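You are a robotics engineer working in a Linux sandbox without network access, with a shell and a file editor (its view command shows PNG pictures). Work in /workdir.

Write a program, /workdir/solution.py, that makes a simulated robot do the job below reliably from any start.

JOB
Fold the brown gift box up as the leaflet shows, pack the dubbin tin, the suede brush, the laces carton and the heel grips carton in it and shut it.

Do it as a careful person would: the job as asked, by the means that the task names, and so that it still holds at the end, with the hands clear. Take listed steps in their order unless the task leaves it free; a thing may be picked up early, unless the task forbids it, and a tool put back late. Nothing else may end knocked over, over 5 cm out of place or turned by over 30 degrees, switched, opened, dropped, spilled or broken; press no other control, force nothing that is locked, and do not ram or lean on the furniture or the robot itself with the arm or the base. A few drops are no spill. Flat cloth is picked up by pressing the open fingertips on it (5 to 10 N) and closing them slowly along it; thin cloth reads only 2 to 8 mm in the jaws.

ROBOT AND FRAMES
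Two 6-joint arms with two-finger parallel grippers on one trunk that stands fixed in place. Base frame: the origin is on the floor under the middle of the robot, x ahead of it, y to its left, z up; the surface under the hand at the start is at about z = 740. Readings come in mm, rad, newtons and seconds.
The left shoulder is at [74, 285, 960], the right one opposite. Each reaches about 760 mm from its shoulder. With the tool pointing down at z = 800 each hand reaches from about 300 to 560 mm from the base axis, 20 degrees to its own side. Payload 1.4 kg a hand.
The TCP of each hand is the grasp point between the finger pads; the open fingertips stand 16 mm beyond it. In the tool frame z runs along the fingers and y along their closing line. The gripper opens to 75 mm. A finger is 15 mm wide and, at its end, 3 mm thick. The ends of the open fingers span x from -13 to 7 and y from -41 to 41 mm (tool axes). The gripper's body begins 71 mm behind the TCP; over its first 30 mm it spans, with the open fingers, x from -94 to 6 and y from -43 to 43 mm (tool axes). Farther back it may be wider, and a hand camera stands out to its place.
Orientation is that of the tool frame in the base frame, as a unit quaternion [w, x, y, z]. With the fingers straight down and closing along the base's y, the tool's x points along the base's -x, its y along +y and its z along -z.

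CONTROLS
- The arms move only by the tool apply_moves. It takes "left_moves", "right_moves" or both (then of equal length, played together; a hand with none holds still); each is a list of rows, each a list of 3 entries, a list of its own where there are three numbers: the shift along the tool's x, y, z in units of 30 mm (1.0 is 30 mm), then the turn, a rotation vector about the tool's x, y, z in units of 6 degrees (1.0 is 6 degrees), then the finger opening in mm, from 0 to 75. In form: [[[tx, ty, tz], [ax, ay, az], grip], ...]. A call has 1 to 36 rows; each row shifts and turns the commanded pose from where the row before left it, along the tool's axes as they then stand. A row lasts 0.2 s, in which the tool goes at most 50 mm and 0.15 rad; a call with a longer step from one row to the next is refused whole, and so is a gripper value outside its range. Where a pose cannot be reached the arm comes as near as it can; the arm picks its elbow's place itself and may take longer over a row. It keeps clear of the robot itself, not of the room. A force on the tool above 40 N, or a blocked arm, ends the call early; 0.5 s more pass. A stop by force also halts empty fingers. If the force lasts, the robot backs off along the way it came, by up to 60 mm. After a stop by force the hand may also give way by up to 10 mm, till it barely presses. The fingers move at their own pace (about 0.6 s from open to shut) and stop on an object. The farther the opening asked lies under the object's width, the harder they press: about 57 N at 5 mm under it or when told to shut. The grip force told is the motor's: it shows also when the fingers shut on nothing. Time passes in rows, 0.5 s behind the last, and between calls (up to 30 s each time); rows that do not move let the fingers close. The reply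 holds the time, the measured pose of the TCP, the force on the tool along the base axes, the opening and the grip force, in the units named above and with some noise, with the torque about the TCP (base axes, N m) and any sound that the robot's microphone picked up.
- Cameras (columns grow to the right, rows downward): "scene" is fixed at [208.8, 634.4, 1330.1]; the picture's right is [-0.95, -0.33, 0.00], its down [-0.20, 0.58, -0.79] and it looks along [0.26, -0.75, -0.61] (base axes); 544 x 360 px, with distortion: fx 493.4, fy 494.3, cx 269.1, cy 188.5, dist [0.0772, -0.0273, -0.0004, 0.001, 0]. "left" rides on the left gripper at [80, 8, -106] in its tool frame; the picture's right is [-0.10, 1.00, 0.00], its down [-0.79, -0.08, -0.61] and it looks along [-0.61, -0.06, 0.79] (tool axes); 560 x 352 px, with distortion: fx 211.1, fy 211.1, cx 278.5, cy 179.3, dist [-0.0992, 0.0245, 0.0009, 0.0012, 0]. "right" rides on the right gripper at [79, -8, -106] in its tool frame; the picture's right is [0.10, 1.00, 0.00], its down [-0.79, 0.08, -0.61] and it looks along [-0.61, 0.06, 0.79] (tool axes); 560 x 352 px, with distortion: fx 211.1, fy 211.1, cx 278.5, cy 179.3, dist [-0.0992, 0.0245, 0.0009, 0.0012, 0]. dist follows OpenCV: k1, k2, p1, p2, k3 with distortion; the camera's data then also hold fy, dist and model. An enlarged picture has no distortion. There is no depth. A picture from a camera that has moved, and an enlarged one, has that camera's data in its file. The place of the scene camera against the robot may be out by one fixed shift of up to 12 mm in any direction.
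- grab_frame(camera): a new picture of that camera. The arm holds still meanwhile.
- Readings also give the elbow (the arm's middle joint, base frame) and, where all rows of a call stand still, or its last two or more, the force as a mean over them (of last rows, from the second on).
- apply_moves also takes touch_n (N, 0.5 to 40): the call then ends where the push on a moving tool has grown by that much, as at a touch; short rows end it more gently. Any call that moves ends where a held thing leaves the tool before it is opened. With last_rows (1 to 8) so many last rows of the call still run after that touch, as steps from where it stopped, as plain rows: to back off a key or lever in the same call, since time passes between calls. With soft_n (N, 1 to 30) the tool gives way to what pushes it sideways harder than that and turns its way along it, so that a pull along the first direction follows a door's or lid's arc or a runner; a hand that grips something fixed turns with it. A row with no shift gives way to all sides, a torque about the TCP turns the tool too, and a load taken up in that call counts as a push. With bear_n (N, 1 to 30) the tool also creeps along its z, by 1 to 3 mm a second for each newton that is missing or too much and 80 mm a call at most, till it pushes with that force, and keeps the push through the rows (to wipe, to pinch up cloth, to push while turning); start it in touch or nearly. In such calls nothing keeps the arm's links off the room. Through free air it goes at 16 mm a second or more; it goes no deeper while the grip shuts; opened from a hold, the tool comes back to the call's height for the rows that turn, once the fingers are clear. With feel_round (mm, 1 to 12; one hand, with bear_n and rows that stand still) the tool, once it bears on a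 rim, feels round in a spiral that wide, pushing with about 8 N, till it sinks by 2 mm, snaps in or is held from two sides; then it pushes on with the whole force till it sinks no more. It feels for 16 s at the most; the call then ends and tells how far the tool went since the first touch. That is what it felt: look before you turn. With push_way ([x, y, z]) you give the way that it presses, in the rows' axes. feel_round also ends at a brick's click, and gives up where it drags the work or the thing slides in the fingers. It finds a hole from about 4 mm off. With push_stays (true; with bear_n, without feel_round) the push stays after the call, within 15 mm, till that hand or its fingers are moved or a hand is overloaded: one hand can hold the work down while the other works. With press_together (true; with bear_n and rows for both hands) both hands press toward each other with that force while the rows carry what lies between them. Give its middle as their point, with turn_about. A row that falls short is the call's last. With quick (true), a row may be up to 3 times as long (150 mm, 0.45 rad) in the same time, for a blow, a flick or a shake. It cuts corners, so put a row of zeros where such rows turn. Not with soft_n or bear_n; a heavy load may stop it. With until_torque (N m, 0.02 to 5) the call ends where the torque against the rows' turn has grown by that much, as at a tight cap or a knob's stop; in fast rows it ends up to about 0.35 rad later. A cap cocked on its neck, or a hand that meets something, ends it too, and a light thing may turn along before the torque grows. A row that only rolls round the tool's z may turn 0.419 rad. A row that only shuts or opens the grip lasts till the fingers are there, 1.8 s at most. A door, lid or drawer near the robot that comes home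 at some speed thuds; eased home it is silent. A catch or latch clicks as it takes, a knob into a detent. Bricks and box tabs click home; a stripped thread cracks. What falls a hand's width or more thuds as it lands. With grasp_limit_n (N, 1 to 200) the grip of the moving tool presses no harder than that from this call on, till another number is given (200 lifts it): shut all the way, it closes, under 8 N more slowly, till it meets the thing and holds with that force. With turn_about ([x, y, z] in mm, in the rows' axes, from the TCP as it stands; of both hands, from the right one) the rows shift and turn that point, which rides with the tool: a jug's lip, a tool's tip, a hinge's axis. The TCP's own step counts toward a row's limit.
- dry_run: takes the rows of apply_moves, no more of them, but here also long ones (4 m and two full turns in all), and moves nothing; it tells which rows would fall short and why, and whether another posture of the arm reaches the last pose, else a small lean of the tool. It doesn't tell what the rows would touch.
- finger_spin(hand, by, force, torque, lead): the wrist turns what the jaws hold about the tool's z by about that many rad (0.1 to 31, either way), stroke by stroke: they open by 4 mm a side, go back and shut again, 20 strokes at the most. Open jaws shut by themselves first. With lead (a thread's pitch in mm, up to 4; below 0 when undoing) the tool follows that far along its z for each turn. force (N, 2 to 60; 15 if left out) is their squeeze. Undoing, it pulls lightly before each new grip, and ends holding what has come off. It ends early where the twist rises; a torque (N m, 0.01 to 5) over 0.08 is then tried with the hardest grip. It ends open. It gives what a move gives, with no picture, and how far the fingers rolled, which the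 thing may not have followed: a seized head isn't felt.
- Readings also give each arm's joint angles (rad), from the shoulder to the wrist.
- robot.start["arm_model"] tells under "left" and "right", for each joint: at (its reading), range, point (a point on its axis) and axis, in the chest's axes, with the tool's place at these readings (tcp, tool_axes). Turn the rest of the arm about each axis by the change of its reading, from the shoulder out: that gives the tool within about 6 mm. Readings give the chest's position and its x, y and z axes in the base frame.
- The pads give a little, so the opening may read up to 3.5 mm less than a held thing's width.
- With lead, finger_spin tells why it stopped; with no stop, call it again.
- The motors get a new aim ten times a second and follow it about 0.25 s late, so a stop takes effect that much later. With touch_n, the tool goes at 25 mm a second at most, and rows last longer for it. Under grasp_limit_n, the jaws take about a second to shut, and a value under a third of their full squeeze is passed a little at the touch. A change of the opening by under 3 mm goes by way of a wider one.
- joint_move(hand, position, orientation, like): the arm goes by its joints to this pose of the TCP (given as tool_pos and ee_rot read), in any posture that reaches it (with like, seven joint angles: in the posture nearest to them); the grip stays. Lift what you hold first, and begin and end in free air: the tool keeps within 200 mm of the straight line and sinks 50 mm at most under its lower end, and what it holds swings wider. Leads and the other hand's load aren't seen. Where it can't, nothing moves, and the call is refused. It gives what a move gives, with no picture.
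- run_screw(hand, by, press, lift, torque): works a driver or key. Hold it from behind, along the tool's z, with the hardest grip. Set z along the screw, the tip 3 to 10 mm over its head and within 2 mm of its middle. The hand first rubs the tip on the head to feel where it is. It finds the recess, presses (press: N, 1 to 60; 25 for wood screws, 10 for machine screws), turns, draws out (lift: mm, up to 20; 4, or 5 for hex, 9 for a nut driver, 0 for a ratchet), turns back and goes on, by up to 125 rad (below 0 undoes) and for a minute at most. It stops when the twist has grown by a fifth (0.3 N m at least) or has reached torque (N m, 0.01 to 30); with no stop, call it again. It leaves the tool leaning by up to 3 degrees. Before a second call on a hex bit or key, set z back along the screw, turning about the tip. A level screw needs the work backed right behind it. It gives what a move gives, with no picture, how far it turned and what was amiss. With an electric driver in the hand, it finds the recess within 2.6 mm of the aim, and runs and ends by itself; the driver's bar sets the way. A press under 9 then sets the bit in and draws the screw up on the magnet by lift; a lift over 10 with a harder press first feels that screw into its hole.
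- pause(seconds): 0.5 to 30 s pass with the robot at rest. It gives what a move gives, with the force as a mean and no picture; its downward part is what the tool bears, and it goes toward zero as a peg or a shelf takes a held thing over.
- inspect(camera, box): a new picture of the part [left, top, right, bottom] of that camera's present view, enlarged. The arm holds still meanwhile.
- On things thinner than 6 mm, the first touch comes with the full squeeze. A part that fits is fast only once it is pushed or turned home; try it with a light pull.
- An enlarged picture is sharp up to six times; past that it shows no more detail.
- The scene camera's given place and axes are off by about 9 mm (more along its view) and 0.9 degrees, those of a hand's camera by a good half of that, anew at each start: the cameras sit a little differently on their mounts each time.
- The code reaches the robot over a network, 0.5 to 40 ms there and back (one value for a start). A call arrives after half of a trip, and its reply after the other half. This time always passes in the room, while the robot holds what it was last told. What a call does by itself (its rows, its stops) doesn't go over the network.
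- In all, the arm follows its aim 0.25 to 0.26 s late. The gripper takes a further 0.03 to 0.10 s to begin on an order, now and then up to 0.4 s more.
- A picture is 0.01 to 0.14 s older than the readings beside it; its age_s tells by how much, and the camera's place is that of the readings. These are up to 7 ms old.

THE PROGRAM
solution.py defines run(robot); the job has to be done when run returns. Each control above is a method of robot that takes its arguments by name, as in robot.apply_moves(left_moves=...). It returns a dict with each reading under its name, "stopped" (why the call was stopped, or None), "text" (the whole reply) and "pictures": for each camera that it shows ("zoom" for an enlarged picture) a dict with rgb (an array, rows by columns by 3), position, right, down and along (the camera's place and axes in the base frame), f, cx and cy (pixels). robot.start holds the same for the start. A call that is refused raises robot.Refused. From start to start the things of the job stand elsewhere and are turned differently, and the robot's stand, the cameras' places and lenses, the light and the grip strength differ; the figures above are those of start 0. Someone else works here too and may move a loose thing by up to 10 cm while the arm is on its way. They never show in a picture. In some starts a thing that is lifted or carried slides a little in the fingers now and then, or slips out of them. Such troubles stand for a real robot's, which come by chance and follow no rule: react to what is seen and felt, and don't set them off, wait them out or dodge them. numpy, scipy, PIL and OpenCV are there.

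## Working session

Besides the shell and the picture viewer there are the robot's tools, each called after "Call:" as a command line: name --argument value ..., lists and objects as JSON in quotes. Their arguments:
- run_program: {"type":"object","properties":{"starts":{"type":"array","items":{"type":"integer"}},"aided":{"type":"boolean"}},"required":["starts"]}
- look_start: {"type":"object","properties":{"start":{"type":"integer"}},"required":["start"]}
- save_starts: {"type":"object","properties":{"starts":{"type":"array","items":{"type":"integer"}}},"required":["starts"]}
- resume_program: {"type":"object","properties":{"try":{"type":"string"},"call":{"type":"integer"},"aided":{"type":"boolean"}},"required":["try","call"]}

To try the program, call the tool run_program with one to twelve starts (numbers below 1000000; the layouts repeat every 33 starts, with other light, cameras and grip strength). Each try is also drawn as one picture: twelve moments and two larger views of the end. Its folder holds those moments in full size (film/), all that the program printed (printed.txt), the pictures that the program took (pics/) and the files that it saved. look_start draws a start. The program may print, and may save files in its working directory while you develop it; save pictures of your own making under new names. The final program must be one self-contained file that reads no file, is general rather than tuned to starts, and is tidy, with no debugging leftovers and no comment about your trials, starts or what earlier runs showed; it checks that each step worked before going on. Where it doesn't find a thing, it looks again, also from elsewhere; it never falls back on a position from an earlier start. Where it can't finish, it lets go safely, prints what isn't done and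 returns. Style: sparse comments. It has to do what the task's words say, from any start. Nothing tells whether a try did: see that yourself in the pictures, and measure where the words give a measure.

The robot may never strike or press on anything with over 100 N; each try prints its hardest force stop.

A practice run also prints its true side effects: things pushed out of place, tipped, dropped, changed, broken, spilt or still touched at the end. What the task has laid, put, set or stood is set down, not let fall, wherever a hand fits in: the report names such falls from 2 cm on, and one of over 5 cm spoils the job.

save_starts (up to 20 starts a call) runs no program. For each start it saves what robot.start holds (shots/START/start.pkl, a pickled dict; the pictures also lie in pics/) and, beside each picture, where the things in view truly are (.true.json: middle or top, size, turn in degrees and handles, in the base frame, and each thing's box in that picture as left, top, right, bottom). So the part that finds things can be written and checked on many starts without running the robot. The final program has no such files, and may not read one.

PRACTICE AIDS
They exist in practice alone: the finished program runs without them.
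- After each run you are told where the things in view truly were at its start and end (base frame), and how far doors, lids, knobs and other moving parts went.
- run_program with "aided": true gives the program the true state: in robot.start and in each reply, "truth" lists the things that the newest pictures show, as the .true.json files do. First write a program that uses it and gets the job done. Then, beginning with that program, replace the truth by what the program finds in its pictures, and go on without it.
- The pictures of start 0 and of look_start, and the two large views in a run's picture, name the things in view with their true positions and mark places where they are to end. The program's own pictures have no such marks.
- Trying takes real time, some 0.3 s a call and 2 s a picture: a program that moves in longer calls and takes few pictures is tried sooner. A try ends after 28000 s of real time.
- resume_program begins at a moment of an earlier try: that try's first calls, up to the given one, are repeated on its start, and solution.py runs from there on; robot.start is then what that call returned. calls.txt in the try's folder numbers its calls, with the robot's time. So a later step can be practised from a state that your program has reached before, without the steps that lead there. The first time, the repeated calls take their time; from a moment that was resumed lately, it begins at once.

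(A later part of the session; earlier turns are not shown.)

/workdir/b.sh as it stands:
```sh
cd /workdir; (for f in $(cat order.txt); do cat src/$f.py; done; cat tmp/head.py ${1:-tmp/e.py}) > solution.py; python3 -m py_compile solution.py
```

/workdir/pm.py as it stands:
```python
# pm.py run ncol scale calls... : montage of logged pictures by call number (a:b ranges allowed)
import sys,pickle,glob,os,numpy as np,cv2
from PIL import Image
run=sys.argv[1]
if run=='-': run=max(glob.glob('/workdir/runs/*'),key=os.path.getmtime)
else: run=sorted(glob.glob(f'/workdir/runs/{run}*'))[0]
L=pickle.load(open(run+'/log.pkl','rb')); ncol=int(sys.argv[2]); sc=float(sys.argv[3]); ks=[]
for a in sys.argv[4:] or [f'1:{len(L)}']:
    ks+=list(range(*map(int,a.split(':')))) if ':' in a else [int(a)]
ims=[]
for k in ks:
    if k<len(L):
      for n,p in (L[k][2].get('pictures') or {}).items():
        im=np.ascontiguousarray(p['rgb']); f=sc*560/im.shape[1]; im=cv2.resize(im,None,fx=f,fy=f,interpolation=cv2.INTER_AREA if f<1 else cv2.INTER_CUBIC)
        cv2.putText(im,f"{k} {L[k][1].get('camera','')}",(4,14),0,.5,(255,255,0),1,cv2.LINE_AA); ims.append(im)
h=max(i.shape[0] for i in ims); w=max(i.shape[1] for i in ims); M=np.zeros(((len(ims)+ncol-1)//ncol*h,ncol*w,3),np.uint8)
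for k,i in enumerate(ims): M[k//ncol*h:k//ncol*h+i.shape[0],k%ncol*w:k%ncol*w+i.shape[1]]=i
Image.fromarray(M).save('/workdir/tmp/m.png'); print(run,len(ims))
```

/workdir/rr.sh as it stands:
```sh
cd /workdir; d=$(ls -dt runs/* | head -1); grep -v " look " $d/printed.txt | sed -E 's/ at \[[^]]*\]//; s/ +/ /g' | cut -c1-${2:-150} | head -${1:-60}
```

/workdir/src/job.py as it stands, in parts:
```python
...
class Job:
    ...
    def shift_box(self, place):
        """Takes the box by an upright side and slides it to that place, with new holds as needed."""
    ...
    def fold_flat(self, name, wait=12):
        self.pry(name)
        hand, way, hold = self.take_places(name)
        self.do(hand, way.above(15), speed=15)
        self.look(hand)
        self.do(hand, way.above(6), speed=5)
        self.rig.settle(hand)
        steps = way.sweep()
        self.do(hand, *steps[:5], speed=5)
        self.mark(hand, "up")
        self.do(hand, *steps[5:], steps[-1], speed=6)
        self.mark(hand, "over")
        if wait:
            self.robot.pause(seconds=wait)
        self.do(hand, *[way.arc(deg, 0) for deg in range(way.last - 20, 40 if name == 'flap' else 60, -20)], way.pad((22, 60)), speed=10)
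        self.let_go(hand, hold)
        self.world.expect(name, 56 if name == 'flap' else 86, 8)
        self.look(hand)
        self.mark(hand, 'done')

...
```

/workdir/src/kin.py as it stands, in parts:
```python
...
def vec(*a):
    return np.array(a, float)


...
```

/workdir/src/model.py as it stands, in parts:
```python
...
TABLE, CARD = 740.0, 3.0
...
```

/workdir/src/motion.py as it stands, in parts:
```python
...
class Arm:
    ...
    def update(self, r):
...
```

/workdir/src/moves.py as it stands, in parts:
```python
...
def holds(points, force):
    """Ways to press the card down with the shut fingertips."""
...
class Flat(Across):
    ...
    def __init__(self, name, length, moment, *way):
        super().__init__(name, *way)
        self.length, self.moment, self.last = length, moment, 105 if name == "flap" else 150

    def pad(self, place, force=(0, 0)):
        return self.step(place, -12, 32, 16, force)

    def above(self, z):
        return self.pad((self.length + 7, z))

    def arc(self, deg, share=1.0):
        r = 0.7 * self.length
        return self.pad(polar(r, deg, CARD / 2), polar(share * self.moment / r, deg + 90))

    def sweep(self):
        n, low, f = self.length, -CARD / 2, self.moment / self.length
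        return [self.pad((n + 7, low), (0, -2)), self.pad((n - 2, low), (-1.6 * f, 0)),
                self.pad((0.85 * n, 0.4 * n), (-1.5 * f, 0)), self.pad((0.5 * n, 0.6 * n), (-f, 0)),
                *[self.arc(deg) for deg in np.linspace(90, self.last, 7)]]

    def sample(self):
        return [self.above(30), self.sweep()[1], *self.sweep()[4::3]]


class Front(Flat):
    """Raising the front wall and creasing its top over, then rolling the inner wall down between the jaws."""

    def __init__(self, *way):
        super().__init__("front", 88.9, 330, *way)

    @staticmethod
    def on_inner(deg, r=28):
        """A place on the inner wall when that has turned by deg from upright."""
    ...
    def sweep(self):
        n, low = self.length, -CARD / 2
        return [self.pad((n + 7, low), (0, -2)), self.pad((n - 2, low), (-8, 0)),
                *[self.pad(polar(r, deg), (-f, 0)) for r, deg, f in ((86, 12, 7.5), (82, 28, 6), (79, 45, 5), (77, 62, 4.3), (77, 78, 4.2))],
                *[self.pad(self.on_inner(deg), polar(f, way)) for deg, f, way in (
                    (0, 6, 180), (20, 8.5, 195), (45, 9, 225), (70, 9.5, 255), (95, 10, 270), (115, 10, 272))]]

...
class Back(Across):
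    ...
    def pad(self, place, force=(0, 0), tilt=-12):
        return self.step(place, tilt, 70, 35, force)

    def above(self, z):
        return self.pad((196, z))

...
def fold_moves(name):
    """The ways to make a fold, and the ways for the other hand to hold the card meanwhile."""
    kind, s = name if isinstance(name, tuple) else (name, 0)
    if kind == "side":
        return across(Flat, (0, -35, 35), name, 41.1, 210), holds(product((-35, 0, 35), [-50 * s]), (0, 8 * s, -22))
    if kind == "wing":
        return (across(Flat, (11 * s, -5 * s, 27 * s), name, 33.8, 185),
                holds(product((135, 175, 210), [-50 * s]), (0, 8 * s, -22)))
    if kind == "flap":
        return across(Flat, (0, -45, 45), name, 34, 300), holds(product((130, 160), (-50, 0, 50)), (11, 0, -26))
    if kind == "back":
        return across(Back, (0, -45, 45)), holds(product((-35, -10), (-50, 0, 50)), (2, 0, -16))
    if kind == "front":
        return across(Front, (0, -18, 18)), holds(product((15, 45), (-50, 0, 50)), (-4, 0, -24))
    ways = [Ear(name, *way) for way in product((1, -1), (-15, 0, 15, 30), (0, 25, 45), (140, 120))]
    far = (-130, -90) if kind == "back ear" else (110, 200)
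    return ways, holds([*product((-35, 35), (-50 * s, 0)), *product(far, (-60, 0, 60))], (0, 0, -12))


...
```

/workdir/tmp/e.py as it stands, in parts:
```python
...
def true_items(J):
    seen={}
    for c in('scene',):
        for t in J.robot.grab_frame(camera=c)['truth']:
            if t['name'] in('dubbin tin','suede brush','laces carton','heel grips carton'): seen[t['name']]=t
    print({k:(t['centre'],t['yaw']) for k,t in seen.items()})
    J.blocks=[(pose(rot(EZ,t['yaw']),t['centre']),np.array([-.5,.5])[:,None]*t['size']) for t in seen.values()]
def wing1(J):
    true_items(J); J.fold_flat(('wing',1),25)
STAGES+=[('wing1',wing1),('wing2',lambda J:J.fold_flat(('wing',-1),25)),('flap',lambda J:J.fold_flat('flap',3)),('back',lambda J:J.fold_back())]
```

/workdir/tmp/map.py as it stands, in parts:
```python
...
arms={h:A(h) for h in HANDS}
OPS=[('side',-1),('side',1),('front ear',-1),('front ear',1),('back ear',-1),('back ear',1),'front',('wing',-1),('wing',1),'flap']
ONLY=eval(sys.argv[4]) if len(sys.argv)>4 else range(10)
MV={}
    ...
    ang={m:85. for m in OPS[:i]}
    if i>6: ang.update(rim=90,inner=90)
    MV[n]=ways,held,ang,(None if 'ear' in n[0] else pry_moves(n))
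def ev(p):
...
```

```bash
cd /workdir; python3 - <<'E'
p='src/moves.py'; s=open(p).read()
a=s.index("    def arc(self, deg, share=1.0):"); b=s.index("class Front(Flat)")
s=s[:a]+'''    def sweep(self):
        n, low, f = self.length, -CARD / 2, self.moment / self.length
        rise = [self.pad((n + 7, low), (0, -2)), self.pad((n - 2, low), (-1.6 * f, 0)),
                self.pad((0.85 * n, 0.4 * n), (-1.5 * f, 0)), self.pad((0.5 * n, 0.6 * n), (-f, 0))]
        if not self.over:
            return rise + [self.pad((0.2 * n, 0.7 * n), (-f, 0)), self.pad((-0.05 * n, 0.7 * n), (-1.3 * f, 0))]
        return rise + [self.pad((y * n, z * n), (-a * f, -b * f)) for y, z, a, b in (
            (0.2, 0.5, 1.4, 0), (0, 0.48, 2.1, 0), (-0.25, 0.47, 2.3, 0.5), (-0.45, 0.42, 2.1, 1.2), (-0.5, 0.36, 1.6, 2))]

    def back(self):
        return [self.pad((y * self.length, z * self.length)) for y, z in ((-0.4, 0.6), (0, 0.75), (0.45, 0.8), (0.55, 1.6))[not self.over:]]

    def sample(self):
        return [self.above(30), *self.sweep()[1::2], self.sweep()[-1]]


'''+s[b:]
s=s.replace('''self.length, self.moment, self.last = length, moment, 105 if name == "flap" else 150''','''self.length, self.moment, self.over = length, moment, name != "flap"''')
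s=s.replace('''holds(product((135, 175, 210), [-50 * s]), (0, 8 * s, -22)))''','''holds(product((130, 170, 210), (-70 * s, -25 * s)), (0, 11 * s, -22)))''')
s=s.replace('''holds(product((-35, 0, 35), [-50 * s]), (0, 8 * s, -22))''','''holds(product((-35, 0, 35), [-50 * s]), (0, 11 * s, -22))''')
open(p,'w').write(s)
p='src/job.py'; s=open(p).read()
s=s.replace("*[way.arc(deg, 0) for deg in range(way.last - 20, 40 if name == 'flap' else 60, -20)], way.pad((22, 60)), speed=10)","*way.back(), speed=10)")
open(p,'w').write(s)
p='tmp/map.py'; s=open(p).read()
s=s.replace("('wing',1),'flap']","('wing',1),'flap','back']").replace("else range(10)","else range(11)").replace("if i>6: ang.update(rim=90,inner=90)","if i>6: ang.update(rim=90,inner=90,front=90)\n    if i>9: ang.update(flap=55)").replace("if 'ear' in n[0]","if 'ear' in n[0] or n=='back'")
open(p,'w').write(s)
E
time ./py tmp/map.py "(-120,-105,-90,-75,-60)" "(340,370,400,430,460)" "(-60,0,60,120)" "(6,7,8,9,10)"
```

```text
ops: Rs Ls | Rfe Lfe Rbe Lbe | front | Rw Lw flap ; columns y= (-60, 0, 60, 120)
-120 340 L ..rr   L ..RR   L ..Rr   L ..Rr
-120 370 L .rRR   L .rRR   L .rRR   L .rR.
-120 400 L .rRR   L .rRR   L .rRr   L .rR.
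-120 430 L .RRR   L .RRR   L lRR.   L LRR.
-120 460 L LRRr   L LRR.   L LRR.   L LRR.
-105 340 L .rR.   L .rRr   L .rR.   L .rR.
-105 370 L .rRR   L .rRR   L .rRr   L .rR.
-105 400 L .RRR   L .rRR   L .rR.   L .RR.
-105 430 L LRRr   L LRRr   L LRR.   L LRR.
-105 460 L LRRr   L LRR.   L LRR.   L LRR.
 -90 340 L .rR.   L .rR.   L .rR.   L .RR.
 -90 370 L .rR.   L .rR.   L .RR.   L .RR.
 -90 400 L LrR.   L LrR.   L LRR.   L r.R.
 -90 430 L L.R.   L L.R.   L L.R.   L r.R.
 -90 460 L l.R.   L L.R.   L L.R.   L l.R.
 -75 340 L RrR.   L RrR.   L R.R.   L RLR.
 -75 370 L R.R.   L R.R.   L L.R.   L r.R.
 -75 400 L r.Rr   L R.R.   L L.R.   L r.R.
 -75 430 L ..R.   L r.R.   L r.R.   L r.R.
 -75 460 L ..R.   L r.R.   L r.R.   L r.R.
 -60 340 L R.Rr   L R.Rr   L RLRr   L RLR.
 -60 370 L R.Rr   L R.Rr   L R.Rr   L RlRr
 -60 400 L R.Rr   L R.Rr   L R.RR   L R.rr
 -60 430 L r.rR   L R.rR   L R.rr   L R.rr
 -60 460 L r.rR   L r.rR   L R.rr   L R.rr
real	1m12.838s
user	2m21.089s
sys	0m0.127s
```

```bash
cd /workdir; time ./py tmp/map.py "(-125,-115,-105)" "(420,445,470,495)" "(-50,0,50)"; cat tmp/lay2.py | head -30; ./py tmp/lay2.py
```

```text
ops: Rs Ls | Rfe Lfe Rbe Lbe | front | Rw Lw flap ; columns y= (-50, 0, 50)
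-125 420 LR L.rR L .RRR   LR Ll.R L .RRR   LR LLrR L .RRr
-125 445 LR L.rR L lRRR   LR L..R L LRRr   LR L.rR L LRR.
-125 470 LR L.lR L LRRr   LR L.rR L LRR.   LR L..R L LRR.
-125 495 LR L.rR L LRR.   Lr L..R L LRR.   L. L... L LRR.
-115 420 LR LlRR L .RRR   LR LLRR L .RRR   LR LLrR L .RR.
-115 445 LR L.RR L lRRR   LR LLRR L lRRr   Lr LLrR L lRR.
-115 470 Lr L.RR L LRRr   L. L.RR L LRR.   L. L.r. L LRR.
-115 495 L. L.RR L LRR.   L. L.Rr L LRR.   L. L.r. L LRR.
-105 420 LR LlRR L lRRR   Lr LLRR L rRRr   L. LLRR L lRR.
-105 445 L. LlRR L LRRr   L. LLRR L LRR.   L. LLRr L LRR.
-105 470 L. L.RR L LRR.   L. LlRR L LRR.   L. LLR. L LRR.
-105 495 L. L.RR L L.R.   L. L.Rr L LrR.   L. L.R. L LrR.
from lib import *
for s in range(33):
    T=shot_truth(s)
    b=T['brown gift box']
    B=pose(rot(EZ,b['yaw']+90),(b['centre'][0],b['centre'][1],740))
    o=f"{s:2d} box {b['centre'][0]:.0f},{b['centre'][1]:.0f} h{wrap(b['yaw']+90):.0f} |"
    for n in ('dubbin tin','suede brush','laces carton','heel grips carton'):
        if n in T:
            c=T[n]['centre']; o+=f" {n[:5]} {c[0]:.0f},{c[1]:.0f} y{T[n].get('yaw',0):.0f}"
        else: o+=f" {n[:5]} ??"
    print(o)
print(json.dumps(shot_truth(0),indent=0)[:200])
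for k,v in shot_truth(0).items(): print(k,v)
 0 box 367,-118 h22 | dubbi 206,142 y-173 suede 353,160 y-151 laces 397,-375 y-166 heel  220,-340 y-87
 1 box 412,-178 h-8 | dubbi 428,94 y-77 suede 614,142 y-20 laces 355,-383 y-26 heel  452,-408 y116
 2 box 529,11 h-170 | dubbi 568,205 y102 suede 381,218 y-1 laces 486,-385 y43 heel  382,-383 y-152
 3 box 437,-162 h22 | dubbi 456,93 y79 suede 573,135 y148 laces 389,-449 y77 heel  566,-340 y-28
 4 box 369,-44 h-1 | dubbi 432,230 y20 suede 327,188 y8 laces 494,-262 y38 heel  277,-295 y24
 5 box 339,-106 h-6 | dubbi 208,100 y80 suede 339,124 y-13 laces 310,-318 y-164 heel  412,-336 y19
 6 box 420,-76 h21 | dubbi 352,140 y-108 suede 625,228 y65 laces 377,-354 y65 heel  508,-269 y80
 7 box 362,-134 h12 | dubbi 409,100 y60 suede 515,109 y62 laces 606,-323 y5 heel  359,-376 y-166
 8 box 491,-52 h-24 | dubbi 548,264 y-113 suede 343,126 y-96 laces 432,-267 y-87 heel  474,-380 y-24
 9 box 425,-47 h-10 | dubbi 694,100 y32 suede 387,214 y-109 laces 394,-270 y88 heel  484,-351 y-156
10 box 451,-93 h-17 | dubbi 588,233 y-174 suede 501,173 y59 laces 547,-423 y158 heel  504,-334 y-52
11 box 400,-72 h17 | dubbi 493,233 y-117 suede 508,144 y1 laces 632,-300 y87 heel  442,-303 y159
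12 box 410,-38 h31 | dubbi 385,172 y171 suede 467,266 y-148 laces 476,-274 y-39 heel  566,-200 y104
13 box 352,-33 h-7 | dubbi 263,154 y-15 suede 250,269 y5 laces 269,-244 y-139 heel  205,-330 y94
14 box 464,-114 h162 | dubbi 354,204 y62 suede 554,106 y33 laces 398,-344 y-140 heel  279,-286 y-49
15 box 417,-44 h-30 | dubbi 388,156 y110 suede 322,272 y172 laces 299,-256 y114 heel  465,-339 y-133
16 box 356,-104 h-1 | dubbi 329,202 y-132 suede 516,87 y54 laces 403,-363 y-78 heel  571,-320 y142
17 box 391,-85 h14 | dubbi 293,154 y-166 suede 549,218 y53 laces 556,-293 y-59 heel  420,-397 y37
18 box 399,-87 h-11 | dubbi 331,136 y4 suede 526,160 y133 laces 379,-298 y-121 heel  569,-362 y-29
19 box 490,-194 h85 | dubbi 630,124 y20 suede 402,135 y39 laces 365,-421 y116 heel  582,-402 y9
20 box 404,-113 h-32 | dubbi 344,178 y107 suede 541,108 y-56 laces 322,-391 y35 heel  430,-379 y-14
21 box 448,-123 h-7 | dubbi 490,139 y66 suede 633,100 y-175 laces 329,-390 y1 heel  416,-319 y92
22 box 427,-91 h-33 | dubbi 361,254 y-61 suede 498,216 y-41 laces 312,-352 y9 heel  508,-371 y-116
23 box 414,-37 h-1 | dubbi 404,183 y107 suede 505,241 y24 laces 370,-364 y-131 heel  551,-352 y39
24 box 438,-124 h3 | dubbi 520,150 y-102 suede 386,117 y-44 laces 367,-418 y51 heel  578,-310 y177
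25 box 505,16 h177 | dubbi 329,230 y-77 suede 440,247 y95 laces 364,-201 y-66 heel  446,-261 y160
26 box 333,-115 h-139 | dubbi 196,86 y-36 suede 342,179 y11 laces 412,-417 y113 heel  548,-384 y53
27 box 445,-53 h21 | dubbi 315,156 y-27 suede 438,175 y70 laces 477,-244 y179 heel  516,-341 y-83
28 box 334,-35 h-4 | dubbi 380,232 y-138 suede 488,201 y70 laces 273,-274 y149 heel  516,-326 y12
29 box 465,-61 h40 | dubbi 602,204 y146 suede 406,162 y13 laces 696,-178 y58 heel  506,-279 y-134
30 box 374,-16 h-11 | dubbi 414,164 y20 suede 327,238 y-69 laces 480,-366 y-13 heel  410,-285 y-114
31 box 424,-169 h-31 | dubbi 429,171 y-45 suede 436,85 y176 laces 327,-486 y-23 heel  435,-456 y135
32 box 447,-130 h13 | dubbi 362,111 y128 suede 521,172 y3 laces 552,-444 y-10 heel  334,-438 y42
{
"brown gift box": {
"name": "brown gift box",
"centre": [
367.0,
-118.0,
741.0
],
"size": [
203.0,
135.0,
3.0
],
"yaw": -68.0,
"tilt": 0,
"foot_top_z": [
740.0,
743.0
],
"box": [
302,
29,
441,
148
]
brown gift box {'name': 'brown gift box', 'centre': [367.0, -118.0, 741.0], 'size': [203.0, 135.0, 3.0], 'yaw': -68.0, 'tilt': 0, 'foot_top_z': [740.0, 743.0], 'box': [302, 29, 441, 148]}
dubbin tin {'name': 'dubbin tin', 'centre': [206.0, 142.0, 751.0], 'size': [54.0, 54.0, 22.0], 'yaw': -173.0, 'tilt': 0, 'foot_top_z': [740.0, 762.0], 'box': [572, -9, 582, 12]}
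brown gift box inside {'name': 'brown gift box inside', 'top': [369.0, -118.0, 743.0], 'size': [176.0, 98.0], 'yaw': -68.0}
suede brush {'name': 'suede brush', 'centre': [353.0, 160.0, 753.0], 'size': [90.0, 28.0, 26.0], 'yaw': -151.0, 'tilt': 0, 'foot_top_z': [740.0, 766.0], 'box': [502, 78, 543, 130]}
laces carton {'name': 'laces carton', 'centre': [397.0, -375.0, 749.0], 'size': [75.0, 30.0, 18.0], 'yaw': -166.0, 'tilt': 0, 'foot_top_z': [740.0, 758.0], 'box': [199, 82, 235, 132]}
heel grips carton {'name': 'heel grips carton', 'centre': [220.0, -340.0, 749.0], 'size': [62.0, 36.0, 18.0], 'yaw': -87.0, 'tilt': 0, 'foot_top_z': [740.0, 758.0]}
brown gift box left side {'name': 'brown gift box left side', 'centre': [321.0, -4.0, 741.0], 'moves': 'turns', 'axis': [0.93, 0.37, 0.0], 'pivot': [329.0, -24.0, 741.0], 'now': 0.0, 'shut_open': [90.0, 0.0], 'box': [423, 24, 469, 116]}
brown gift box left front ear {'name': 'brown gift box left front ear', 'centre': [237.0, -39.0, 741.0], 'handles': [[221.0, -55.0, 741.0]], 'moves': 'turns', 'axis': [-0.37, 0.93, 0.0], 'pivot': [262.0, -28.0, 741.0], 'now': -0.0, 'shut_open': [90.0, 0.0], 'box': [435, -3, 471, 38]}
brown gift box left back ear {'name': 'brown gift box left back ear', 'centre': [404.0, 29.0, 741.0], 'handles': [[424.0, 27.0, 741.0]], 'moves': 'turns', 'axis': [0.37, -0.93, 0.0], 'pivot': [381.0, 20.0, 741.0], 'now': 0.0, 'shut_open': [90.0, 0.0], 'box': [425, 108, 451, 137]}
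brown gift box right front ear {'name': 'brown gift box right front ear', 'centre': [329.0, -267.0, 741.0], 'handles': [[308.0, -270.0, 741.0]], 'moves': 'turns', 'axis': [-0.37, 0.93, 0.0], 'pivot': [354.0, -257.0, 741.0], 'now': -0.0, 'shut_open': [90.0, 0.0], 'box': [271, 42, 302, 87]}
brown gift box right side {'name': 'brown gift box right side', 'centre': [414.0, -233.0, 741.0], 'moves': 'turns', 'axis': [-0.93, -0.37, 0.0], 'pivot': [405.0, -212.0, 741.0], 'now': 0.0, 'shut_open': [90.0, 0.0], 'box': [278, 78, 320, 151]}
brown gift box front wall {'name': 'brown gift box front wall', 'centre': [285.0, -152.0, 741.0], 'moves': 'turns', 'axis': [-0.37, 0.93, 0.0], 'pivot': [305.0, -144.0, 741.0], 'now': -0.0, 'shut_open': [90.0, 0.0], 'box': [294, -8, 445, 82]}
brown gift box wall top {'name': 'brown gift box wall top', 'centre': [262.0, -161.0, 741.0], 'moves': 'turns', 'axis': [-0.37, 0.93, 0.0], 'pivot': [265.0, -160.0, 741.0], 'now': -0.0, 'shut_open': [90.0, 0.0], 'box': [296, -8, 441, 53]}
brown gift box inner wall {'name': 'brown gift box inner wall', 'centre': [239.0, -170.0, 741.0], 'handles': [[227.0, -175.0, 741.0]], 'moves': 'turns', 'axis': [-0.37, 0.93, 0.0], 'pivot': [259.0, -162.0, 741.0], 'now': 0.0, 'shut_open': [90.0, 0.0], 'box': [290, -8, 430, 48]}
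brown gift box left lid wing {'name': 'brown gift box left lid wing', 'centre': [488.0, 52.0, 741.0], 'handles': [[493.0, 66.0, 741.0]], 'moves': 'turns', 'axis': [0.93, 0.37, 0.0], 'pivot': [492.0, 37.0, 741.0], 'now': 0.0, 'shut_open': [90.0, 0.0], 'box': [417, 137, 437, 179]}
brown gift box back wall {'name': 'brown gift box back wall', 'centre': [450.0, -85.0, 741.0], 'moves': 'turns', 'axis': [0.37, -0.93, 0.0], 'pivot': [430.0, -93.0, 741.0], 'now': -0.0, 'shut_open': [90.0, 0.0], 'box': [321, 113, 428, 164]}
real	0m53.357s
user	1m38.349s
sys	0m0.079s
```

```bash
cd /workdir; python3 - <<'E'
p='tmp/e.py'; s=open(p).read()
s=s.replace('''def wing1(J):
    true_items(J); J.fold_flat(('wing',1),25)''','''def turn2(J):
    true_items(J); J.shift_box(vec(440,0,-110)); true_items(J)
def wing1(J): J.fold_flat(('wing',1),25)''').replace("STAGES+=[('wing1'","STAGES+=[('turn2',turn2),('wing1'")
open(p,'w').write(s)
E
sh b.sh
```

```text
(no output)
```

Call:
resume_program --try "053_start4" --call 242 --aided true

```text
start 4: the program ran to its end; ended at 708 s after 141 calls; force stops 0; side effects: none; picture: runs/055_start4/film.png
truly, at the start (base frame, mm): brown gift box middle [369.0, -44.0, 741.0], turned -91.0 degrees; dubbin tin middle [432.0, 230.0, 751.0], turned 20.0 degrees; brown gift box inside top [370.0, -44.0, 743.0], turned -91.0 degrees; suede brush middle [327.0, 188.0, 753.0], turned 8.0 degrees; laces carton middle [494.0, -262.0, 749.0], turned 38.0 degrees; heel grips carton middle [277.0, -295.0, 749.0], turned 24.0 degrees; brown gift box right front ear middle [275.0, -165.0, 741.0], turned to -0.0 degrees (shut 90.0, open 0.0); brown gift box right side middle [366.0, -168.0, 741.0], turned to 0.0 degrees (shut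 90.0, open 0.0); brown gift box front wall middle [279.0, -43.0, 741.0], turned to -0.0 degrees (shut 90.0, open 0.0); brown gift box wall top middle [255.0, -42.0, 741.0], turned to -0.0 degrees (shut 90.0, open 0.0); brown gift box inner wall middle [230.0, -41.0, 741.0], turned to 0.0 degrees (shut 90.0, open 0.0); brown gift box left front ear middle [280.0, 80.0, 741.0], turned to -0.0 degrees (shut 90.0, open 0.0); brown gift box right back ear middle [455.0, -169.0, 741.0], turned to 0.0 degrees (shut 90.0, open 0.0); brown gift box left side middle [371.0, 79.0, 741.0], turned to 0.0 degrees (shut 90.0, open 0.0); brown gift box back wall middle [458.0, -46.0, 741.0], turned to -0.0 degrees (shut 90.0, open 0.0); brown gift box left back ear middle [460.0, 77.0, 741.0], turned to 0.0 degrees (shut 90.0, open 0.0)
truly, at the end (base frame, mm): brown gift box middle [434.0, 1.0, 741.0], turned 160.0 degrees; dubbin tin middle [432.0, 230.0, 751.0], turned 20.0 degrees; brown gift box inside top [433.0, -1.0, 743.0], turned 160.0 degrees; suede brush middle [327.0, 188.0, 753.0], turned 8.0 degrees; laces carton middle [446.0, -321.0, 749.0], turned 80.0 degrees; heel grips carton middle [277.0, -295.0, 749.0], turned 24.0 degrees; brown gift box wall top middle [456.0, 61.0, 784.0], turned to 94.1 degrees (shut 90.0, open 0.0); brown gift box inner wall middle [455.0, 58.0, 763.0], turned to 85.0 degrees (shut 90.0, open 0.0); brown gift box front wall middle [457.0, 65.0, 763.0], turned to 89.3 degrees (shut 90.0, open 0.0); brown gift box right side middle [338.0, 36.0, 763.0], turned to 89.6 degrees (shut 90.0, open 0.0); brown gift box right back ear middle [338.0, -35.0, 763.0], turned to 83.4 degrees (shut 90.0, open 0.0); brown gift box left side middle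 [529.0, -34.0, 763.0], turned to 89.6 degrees (shut 90.0, open 0.0); brown gift box back wall middle [403.0, -83.0, 743.0], turned to 2.9 degrees (shut 90.0, open 0.0); brown gift box left back ear middle [483.0, -89.0, 763.0], turned to 83.1 degrees (shut 90.0, open 0.0); brown gift box lid flap middle [359.0, -199.0, 830.0], turned to 59.6 degrees (shut 90.0, open 0.0); brown gift box lid middle [377.0, -152.0, 778.0], turned to 30.7 degrees (shut 90.0, open 0.0)
truly, parts that move: brown gift box right front ear turns from 90 (shut) to 0 (open) degrees: -0 at the start, -0 to 89.5 on the way, 89.5 at the end; brown gift box right side turns from 90 (shut) to 0 (open) degrees: 0 at the start, 0 to 89.7 on the way, 89.6 at the end; brown gift box front wall turns from 90 (shut) to 0 (open) degrees: -0 at the start, -0 to 89.4 on the way, 89.3 at the end; brown gift box wall top turns from 90 (shut) to 0 (open) degrees: -0 at the start, -0 to 94.3 on the way, 94.1 at the end; brown gift box inner wall turns from 90 (shut) to 0 (open) degrees: 0 at the start, 0 to 85 on the way, 85 at the end; brown gift box left front ear turns from 90 (shut) to 0 (open) degrees: -0 at the start, -0 to 89.5 on the way, 89.5 at the end; brown gift box right back ear turns from 90 (shut) to 0 (open) degrees: 0 at the start, 0 to 83.7 on the way, 83.4 at the end; brown gift box left side turns from 90 (shut) to 0 (open) degrees: 0 at the start, 0 to 89.7 on the way, 89.6 at the end
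5
CKPT wing2 call 326
pry flap (10.0, 'right') -1 0 [235.5   0.    1.5]
329 look right True q=0.40 n=165 box[436, 6, 742]y249t0 flap=1 Rw=63 Lw=61 Rbe=84 Lbe=83 Rs=90
331 look right True q=0.42 n=144 box[436, 6, 742]y249t0 flap=1 Rw=63 Lw=61 Rbe=84 Lbe=83 Rs=90
   slant -2.5 span 9.5 outward 0.0 9.0
339 tipped at [229.6  -6.9  -0.3] err [ 3.6 -6.9 -3.3] F [ 1.6  0.2 20.4] w 36.8 8.6 box[434, 2, 742]y249t0 flap=30 Rw=63 Lw=61 Lbe=83 Rs=90 Ls=90
way flap right 9.1 {'flip': -1, 'lean': 0} [130. -50.   3.] [ 0.6  0.  -0.8]
343 look right True q=0.49 n=137 box[434, 6, 742]y249t0 flap=10 Lw=61 Rw=63 Lbe=83 Rbe=84 Ls=90
347 look right True q=0.35 n=126 box[434, 3, 742]y249t0 flap=10 Rbe=84 Rw=63 Lw=61 Rs=90 Lbe=83 iw=85 Ls=90
353 up at [230.7  44.2  29. ] err [-11.6  -0.8   3.7] F [ 7.2 -3.2  0.7] w 33.0 2.2 box[433, 4, 742]y250t0 flap=88 Rw=63 Lw=61 Rs=90 Lbe=83 iw=85 Ls=90 wt=94
355 over at [192.7  46.7  35.9] err [-41.1   1.7  10.6] F [ 2.7 -4.8  1.7] w 32.3 0.0 box[433, 4, 742]y250t0 Lw=61 Rw=63 flap=71 Lbe=83 Rs=90 iw=85 Ls=90 wt=94
359 look right True q=0.42 n=126 box[432, 2, 742]y249t0 flap=54 Rbe=84 Rw=63 Lw=61 Rs=90 Lbe=83 wt=94 iw=85
360 done at [251.3  39.4  55.2] err [-0.6 -5.7  1.5] F [-1.7  0.4 -3.3] w 32.3 0.1 box[432, 2, 742]y249t0 flap=54 Rbe=84 Rw=63 Lw=61 Rs=90 Lbe=83 wt=94 iw=85
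CKPT flap call 361
way back right 2.1 {'flip': -1, 'lean': 10} [-10.   0.   3.] [ 0.   0.6 -0.8]
363 look right True q=0.41 n=119 box[432, 2, 742]y249t0 flap=54 Rbe=84 Rw=63 Lw=61 Rs=90 Lbe=83 wt=94 iw=85
371 sweep at [235.2  47.6  35.5] err [-9.5  2.6  2.8] F [ 2.5 -1.1 -3.8] w 70.6 0.6 box[432, 1, 741]y249t0 iw=85 fw=89 wt=94 flap=67 Lw=61 lid=4 Rs=90 Lfe=90 bw=4 Ls=90
373 sweep at [180.5  47.1 117.7] err [3.3 2.1 2.5] F [ 7.6 -5.3  0.2] w 70.8 1.1 box[433, 1, 741]y249t0 iw=85 fw=89 wt=94 flap=81 Lw=61 Rs=90 lid=25 bw=20 Ls=90 Lbe=83
375 sweep at [ 65.4  46.4 147.8] err [-7.1  1.4  3.4] F [ 9.7 -6.7 -2.2] w 70.6 0.3 box[433, 1, 741]y249t0 iw=85 fw=89 wt=94 flap=72 Rs=90 bw=17 Ls=90 Lbe=83 Lw=61 lid=76
377 sweep at [-10.5  43.3 112.7] err [-9.6 -1.7 -4.8] F [12.8 -7.7 -2.7] w 70.3 0.0 box[433, 1, 741]y249t0 iw=85 fw=89 wt=94 Rs=90 bw=3 Ls=90 Lbe=83 lid=31 Rw=63 Lw=61
381 look right True q=0.45 n=99 box[434, 1, 741]y250t0 wt=94 iw=85 fw=89 Rs=90 Ls=90 bw=3 Lbe=83 flap=60 lid=31 Lw=61
382 done at [152.1  36.8 205. ] err [ 2.3 -4.2 -1.6] F [-0.3 -0.9 -4.3] w 70.3 0.0 box[434, 1, 741]y250t0 wt=94 iw=85 fw=89 Rs=90 Ls=90 bw=3 Lbe=83 flap=60 lid=31 Lw=61
CKPT back call 383
```

```bash
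cd /workdir; sh rr.sh 30 170; ./py pm.py 055 3 1.0 371 373 375 377 382
```

```text
resumed seat 242
{'dubbin tin': ([432.0, 230.0, 751.0], 20.0), 'suede brush': ([327.0, 188.0, 753.0], 8.0), 'laces carton': ([449.0, -316.0, 749.0], 74.0), 'heel grips carton': ([277.0, -
shift left [ 0. -101.5 1.5] -1 0 [ 440. 0. -110.]
{'dubbin tin': ([432.0, 230.0, 751.0], 20.0), 'suede brush': ([327.0, 188.0, 753.0], 8.0), 'laces carton': ([446.0, -321.0, 749.0], 80.0)}
CKPT turn2 call 255
pry ('wing', 1) (9.9, 'right') -1 0 [168. 97. 1.5]
 slant -2.5 span 11.8 outward -4.9 12.5
268 tipped err [-5.2 0.2 -3.9] F [ 0.2 2.1 15.9] w 38.2 7.4 box[439, -1, 742]y250t0 Lw=30 Lbe=83 Ls=90 Rbe=84 iw=85 wt=94
way ('wing', 1) right 6.4 {'flip': -1, 'lean': 0} [130. -25. 3.] [ 0.4 0.4 -0.8]
282 up err [-2.4 -7.4 4.8] F [-2.4 11.1 1.4] w 33.0 3.1 box[440, -5, 742]y249t0 Lw=85 Rbe=84 Lbe=83 Rs=90 Ls=90 iw=85 wt=94
284 over err [ 15.9 -81.2 -9.7] F [-3.1 6.5 2.1] w 32.1 0.1 box[440, -5, 742]y249t0 Rbe=84 Lw=79 Lbe=83 Rs=90 Ls=90 iw=85 wt=94
289 done err [ 5.3 0.1 -1.3] F [ 0.2 -0.9 -4. ] w 32.3 0.1 box[441, -5, 742]y249t0 Lw=60 Rbe=84 Lbe=83 Rs=90 Ls=90 wt=94
CKPT wing1 call 290
pry ('wing', -1) (9.9, 'right') 1 0 [168. -97. 1.5]
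 slant -2.5 span 14.5 outward -0.3 6.4
303 tipped err [ 5.6 -2.1 -3.8] F [ 3.6 -4.2 19.9] w 42.2 8.4 box[440, -5, 742]y249t0 Rw=34 Rbe=84 Rs=90 Lw=61 Lbe=83 Rfe=90 iw=85
way ('wing', -1) left 4.7 {'flip': -1, 'lean': 30} [210. 25. 3.] [-0.6 0. -0.8]
318 up err [ -0.1 -15.1 -0.9] F [ -4.7 -19.7 4. ] w 33.2 4.7 box[440, 1, 742]y249t0 Rw=38 flap=1 Lw=61 Rbe=84 Lbe=83 Rs=90 Ls=90 iw=85
320 over err [-22.2 48.4 -8.1] F [-1.8 -0.9 2.8] w 32.1 0.1 box[441, 1, 742]y249t0 flap=1 Rw=66 Rbe=84 Lw=61 Lbe=83 Rs=90 Ls=90 iw=85
325 done err [-7.4 -0.7 -4.4] F [-1.6 -1.5 -4.2] w 32.1 0.1 box[436, 6, 742]y249t0 Rw=63 flap=1 Lw=61 Rbe=84 Rs=90 Lbe=83 Ls=90 iw=85
CKPT wing2 call 326
pry flap (10.0, 'right') -1 0 [235.5 0. 1.5]
 slant -2.5 span 9.5 outward 0.0 9.0
339 tipped err [ 3.6 -6.9 -3.3] F [ 1.6 0.2 20.4] w 36.8 8.6 box[434, 2, 742]y249t0 flap=30 Rw=63 Lw=61 Lbe=83 Rs=90 Ls=90
way flap right 9.1 {'flip': -1, 'lean': 0} [130. -50. 3.] [ 0.6 0. -0.8]
353 up err [-11.6 -0.8 3.7] F [ 7.2 -3.2 0.7] w 33.0 2.2 box[433, 4, 742]y250t0 flap=88 Rw=63 Lw=61 Rs=90 Lbe=83 iw=85 Ls=90 wt=94
355 over err [-41.1 1.7 10.6] F [ 2.7 -4.8 1.7] w 32.3 0.0 box[433, 4, 742]y250t0 Lw=61 Rw=63 flap=71 Lbe=83 Rs=90 iw=85 Ls=90 wt=94
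360 done err [-0.6 -5.7 1.5] F [-1.7 0.4 -3.3] w 32.3 0.1 box[432, 2, 742]y249t0 flap=54 Rbe=84 Rw=63 Lw=61 Rs=90 Lbe=83 wt=94 iw=85
CKPT flap call 361
way back right 2.1 {'flip': -1, 'lean': 10} [-10. 0. 3.] [ 0. 0.6 -0.8]
/workdir/runs/055_start4 5
```

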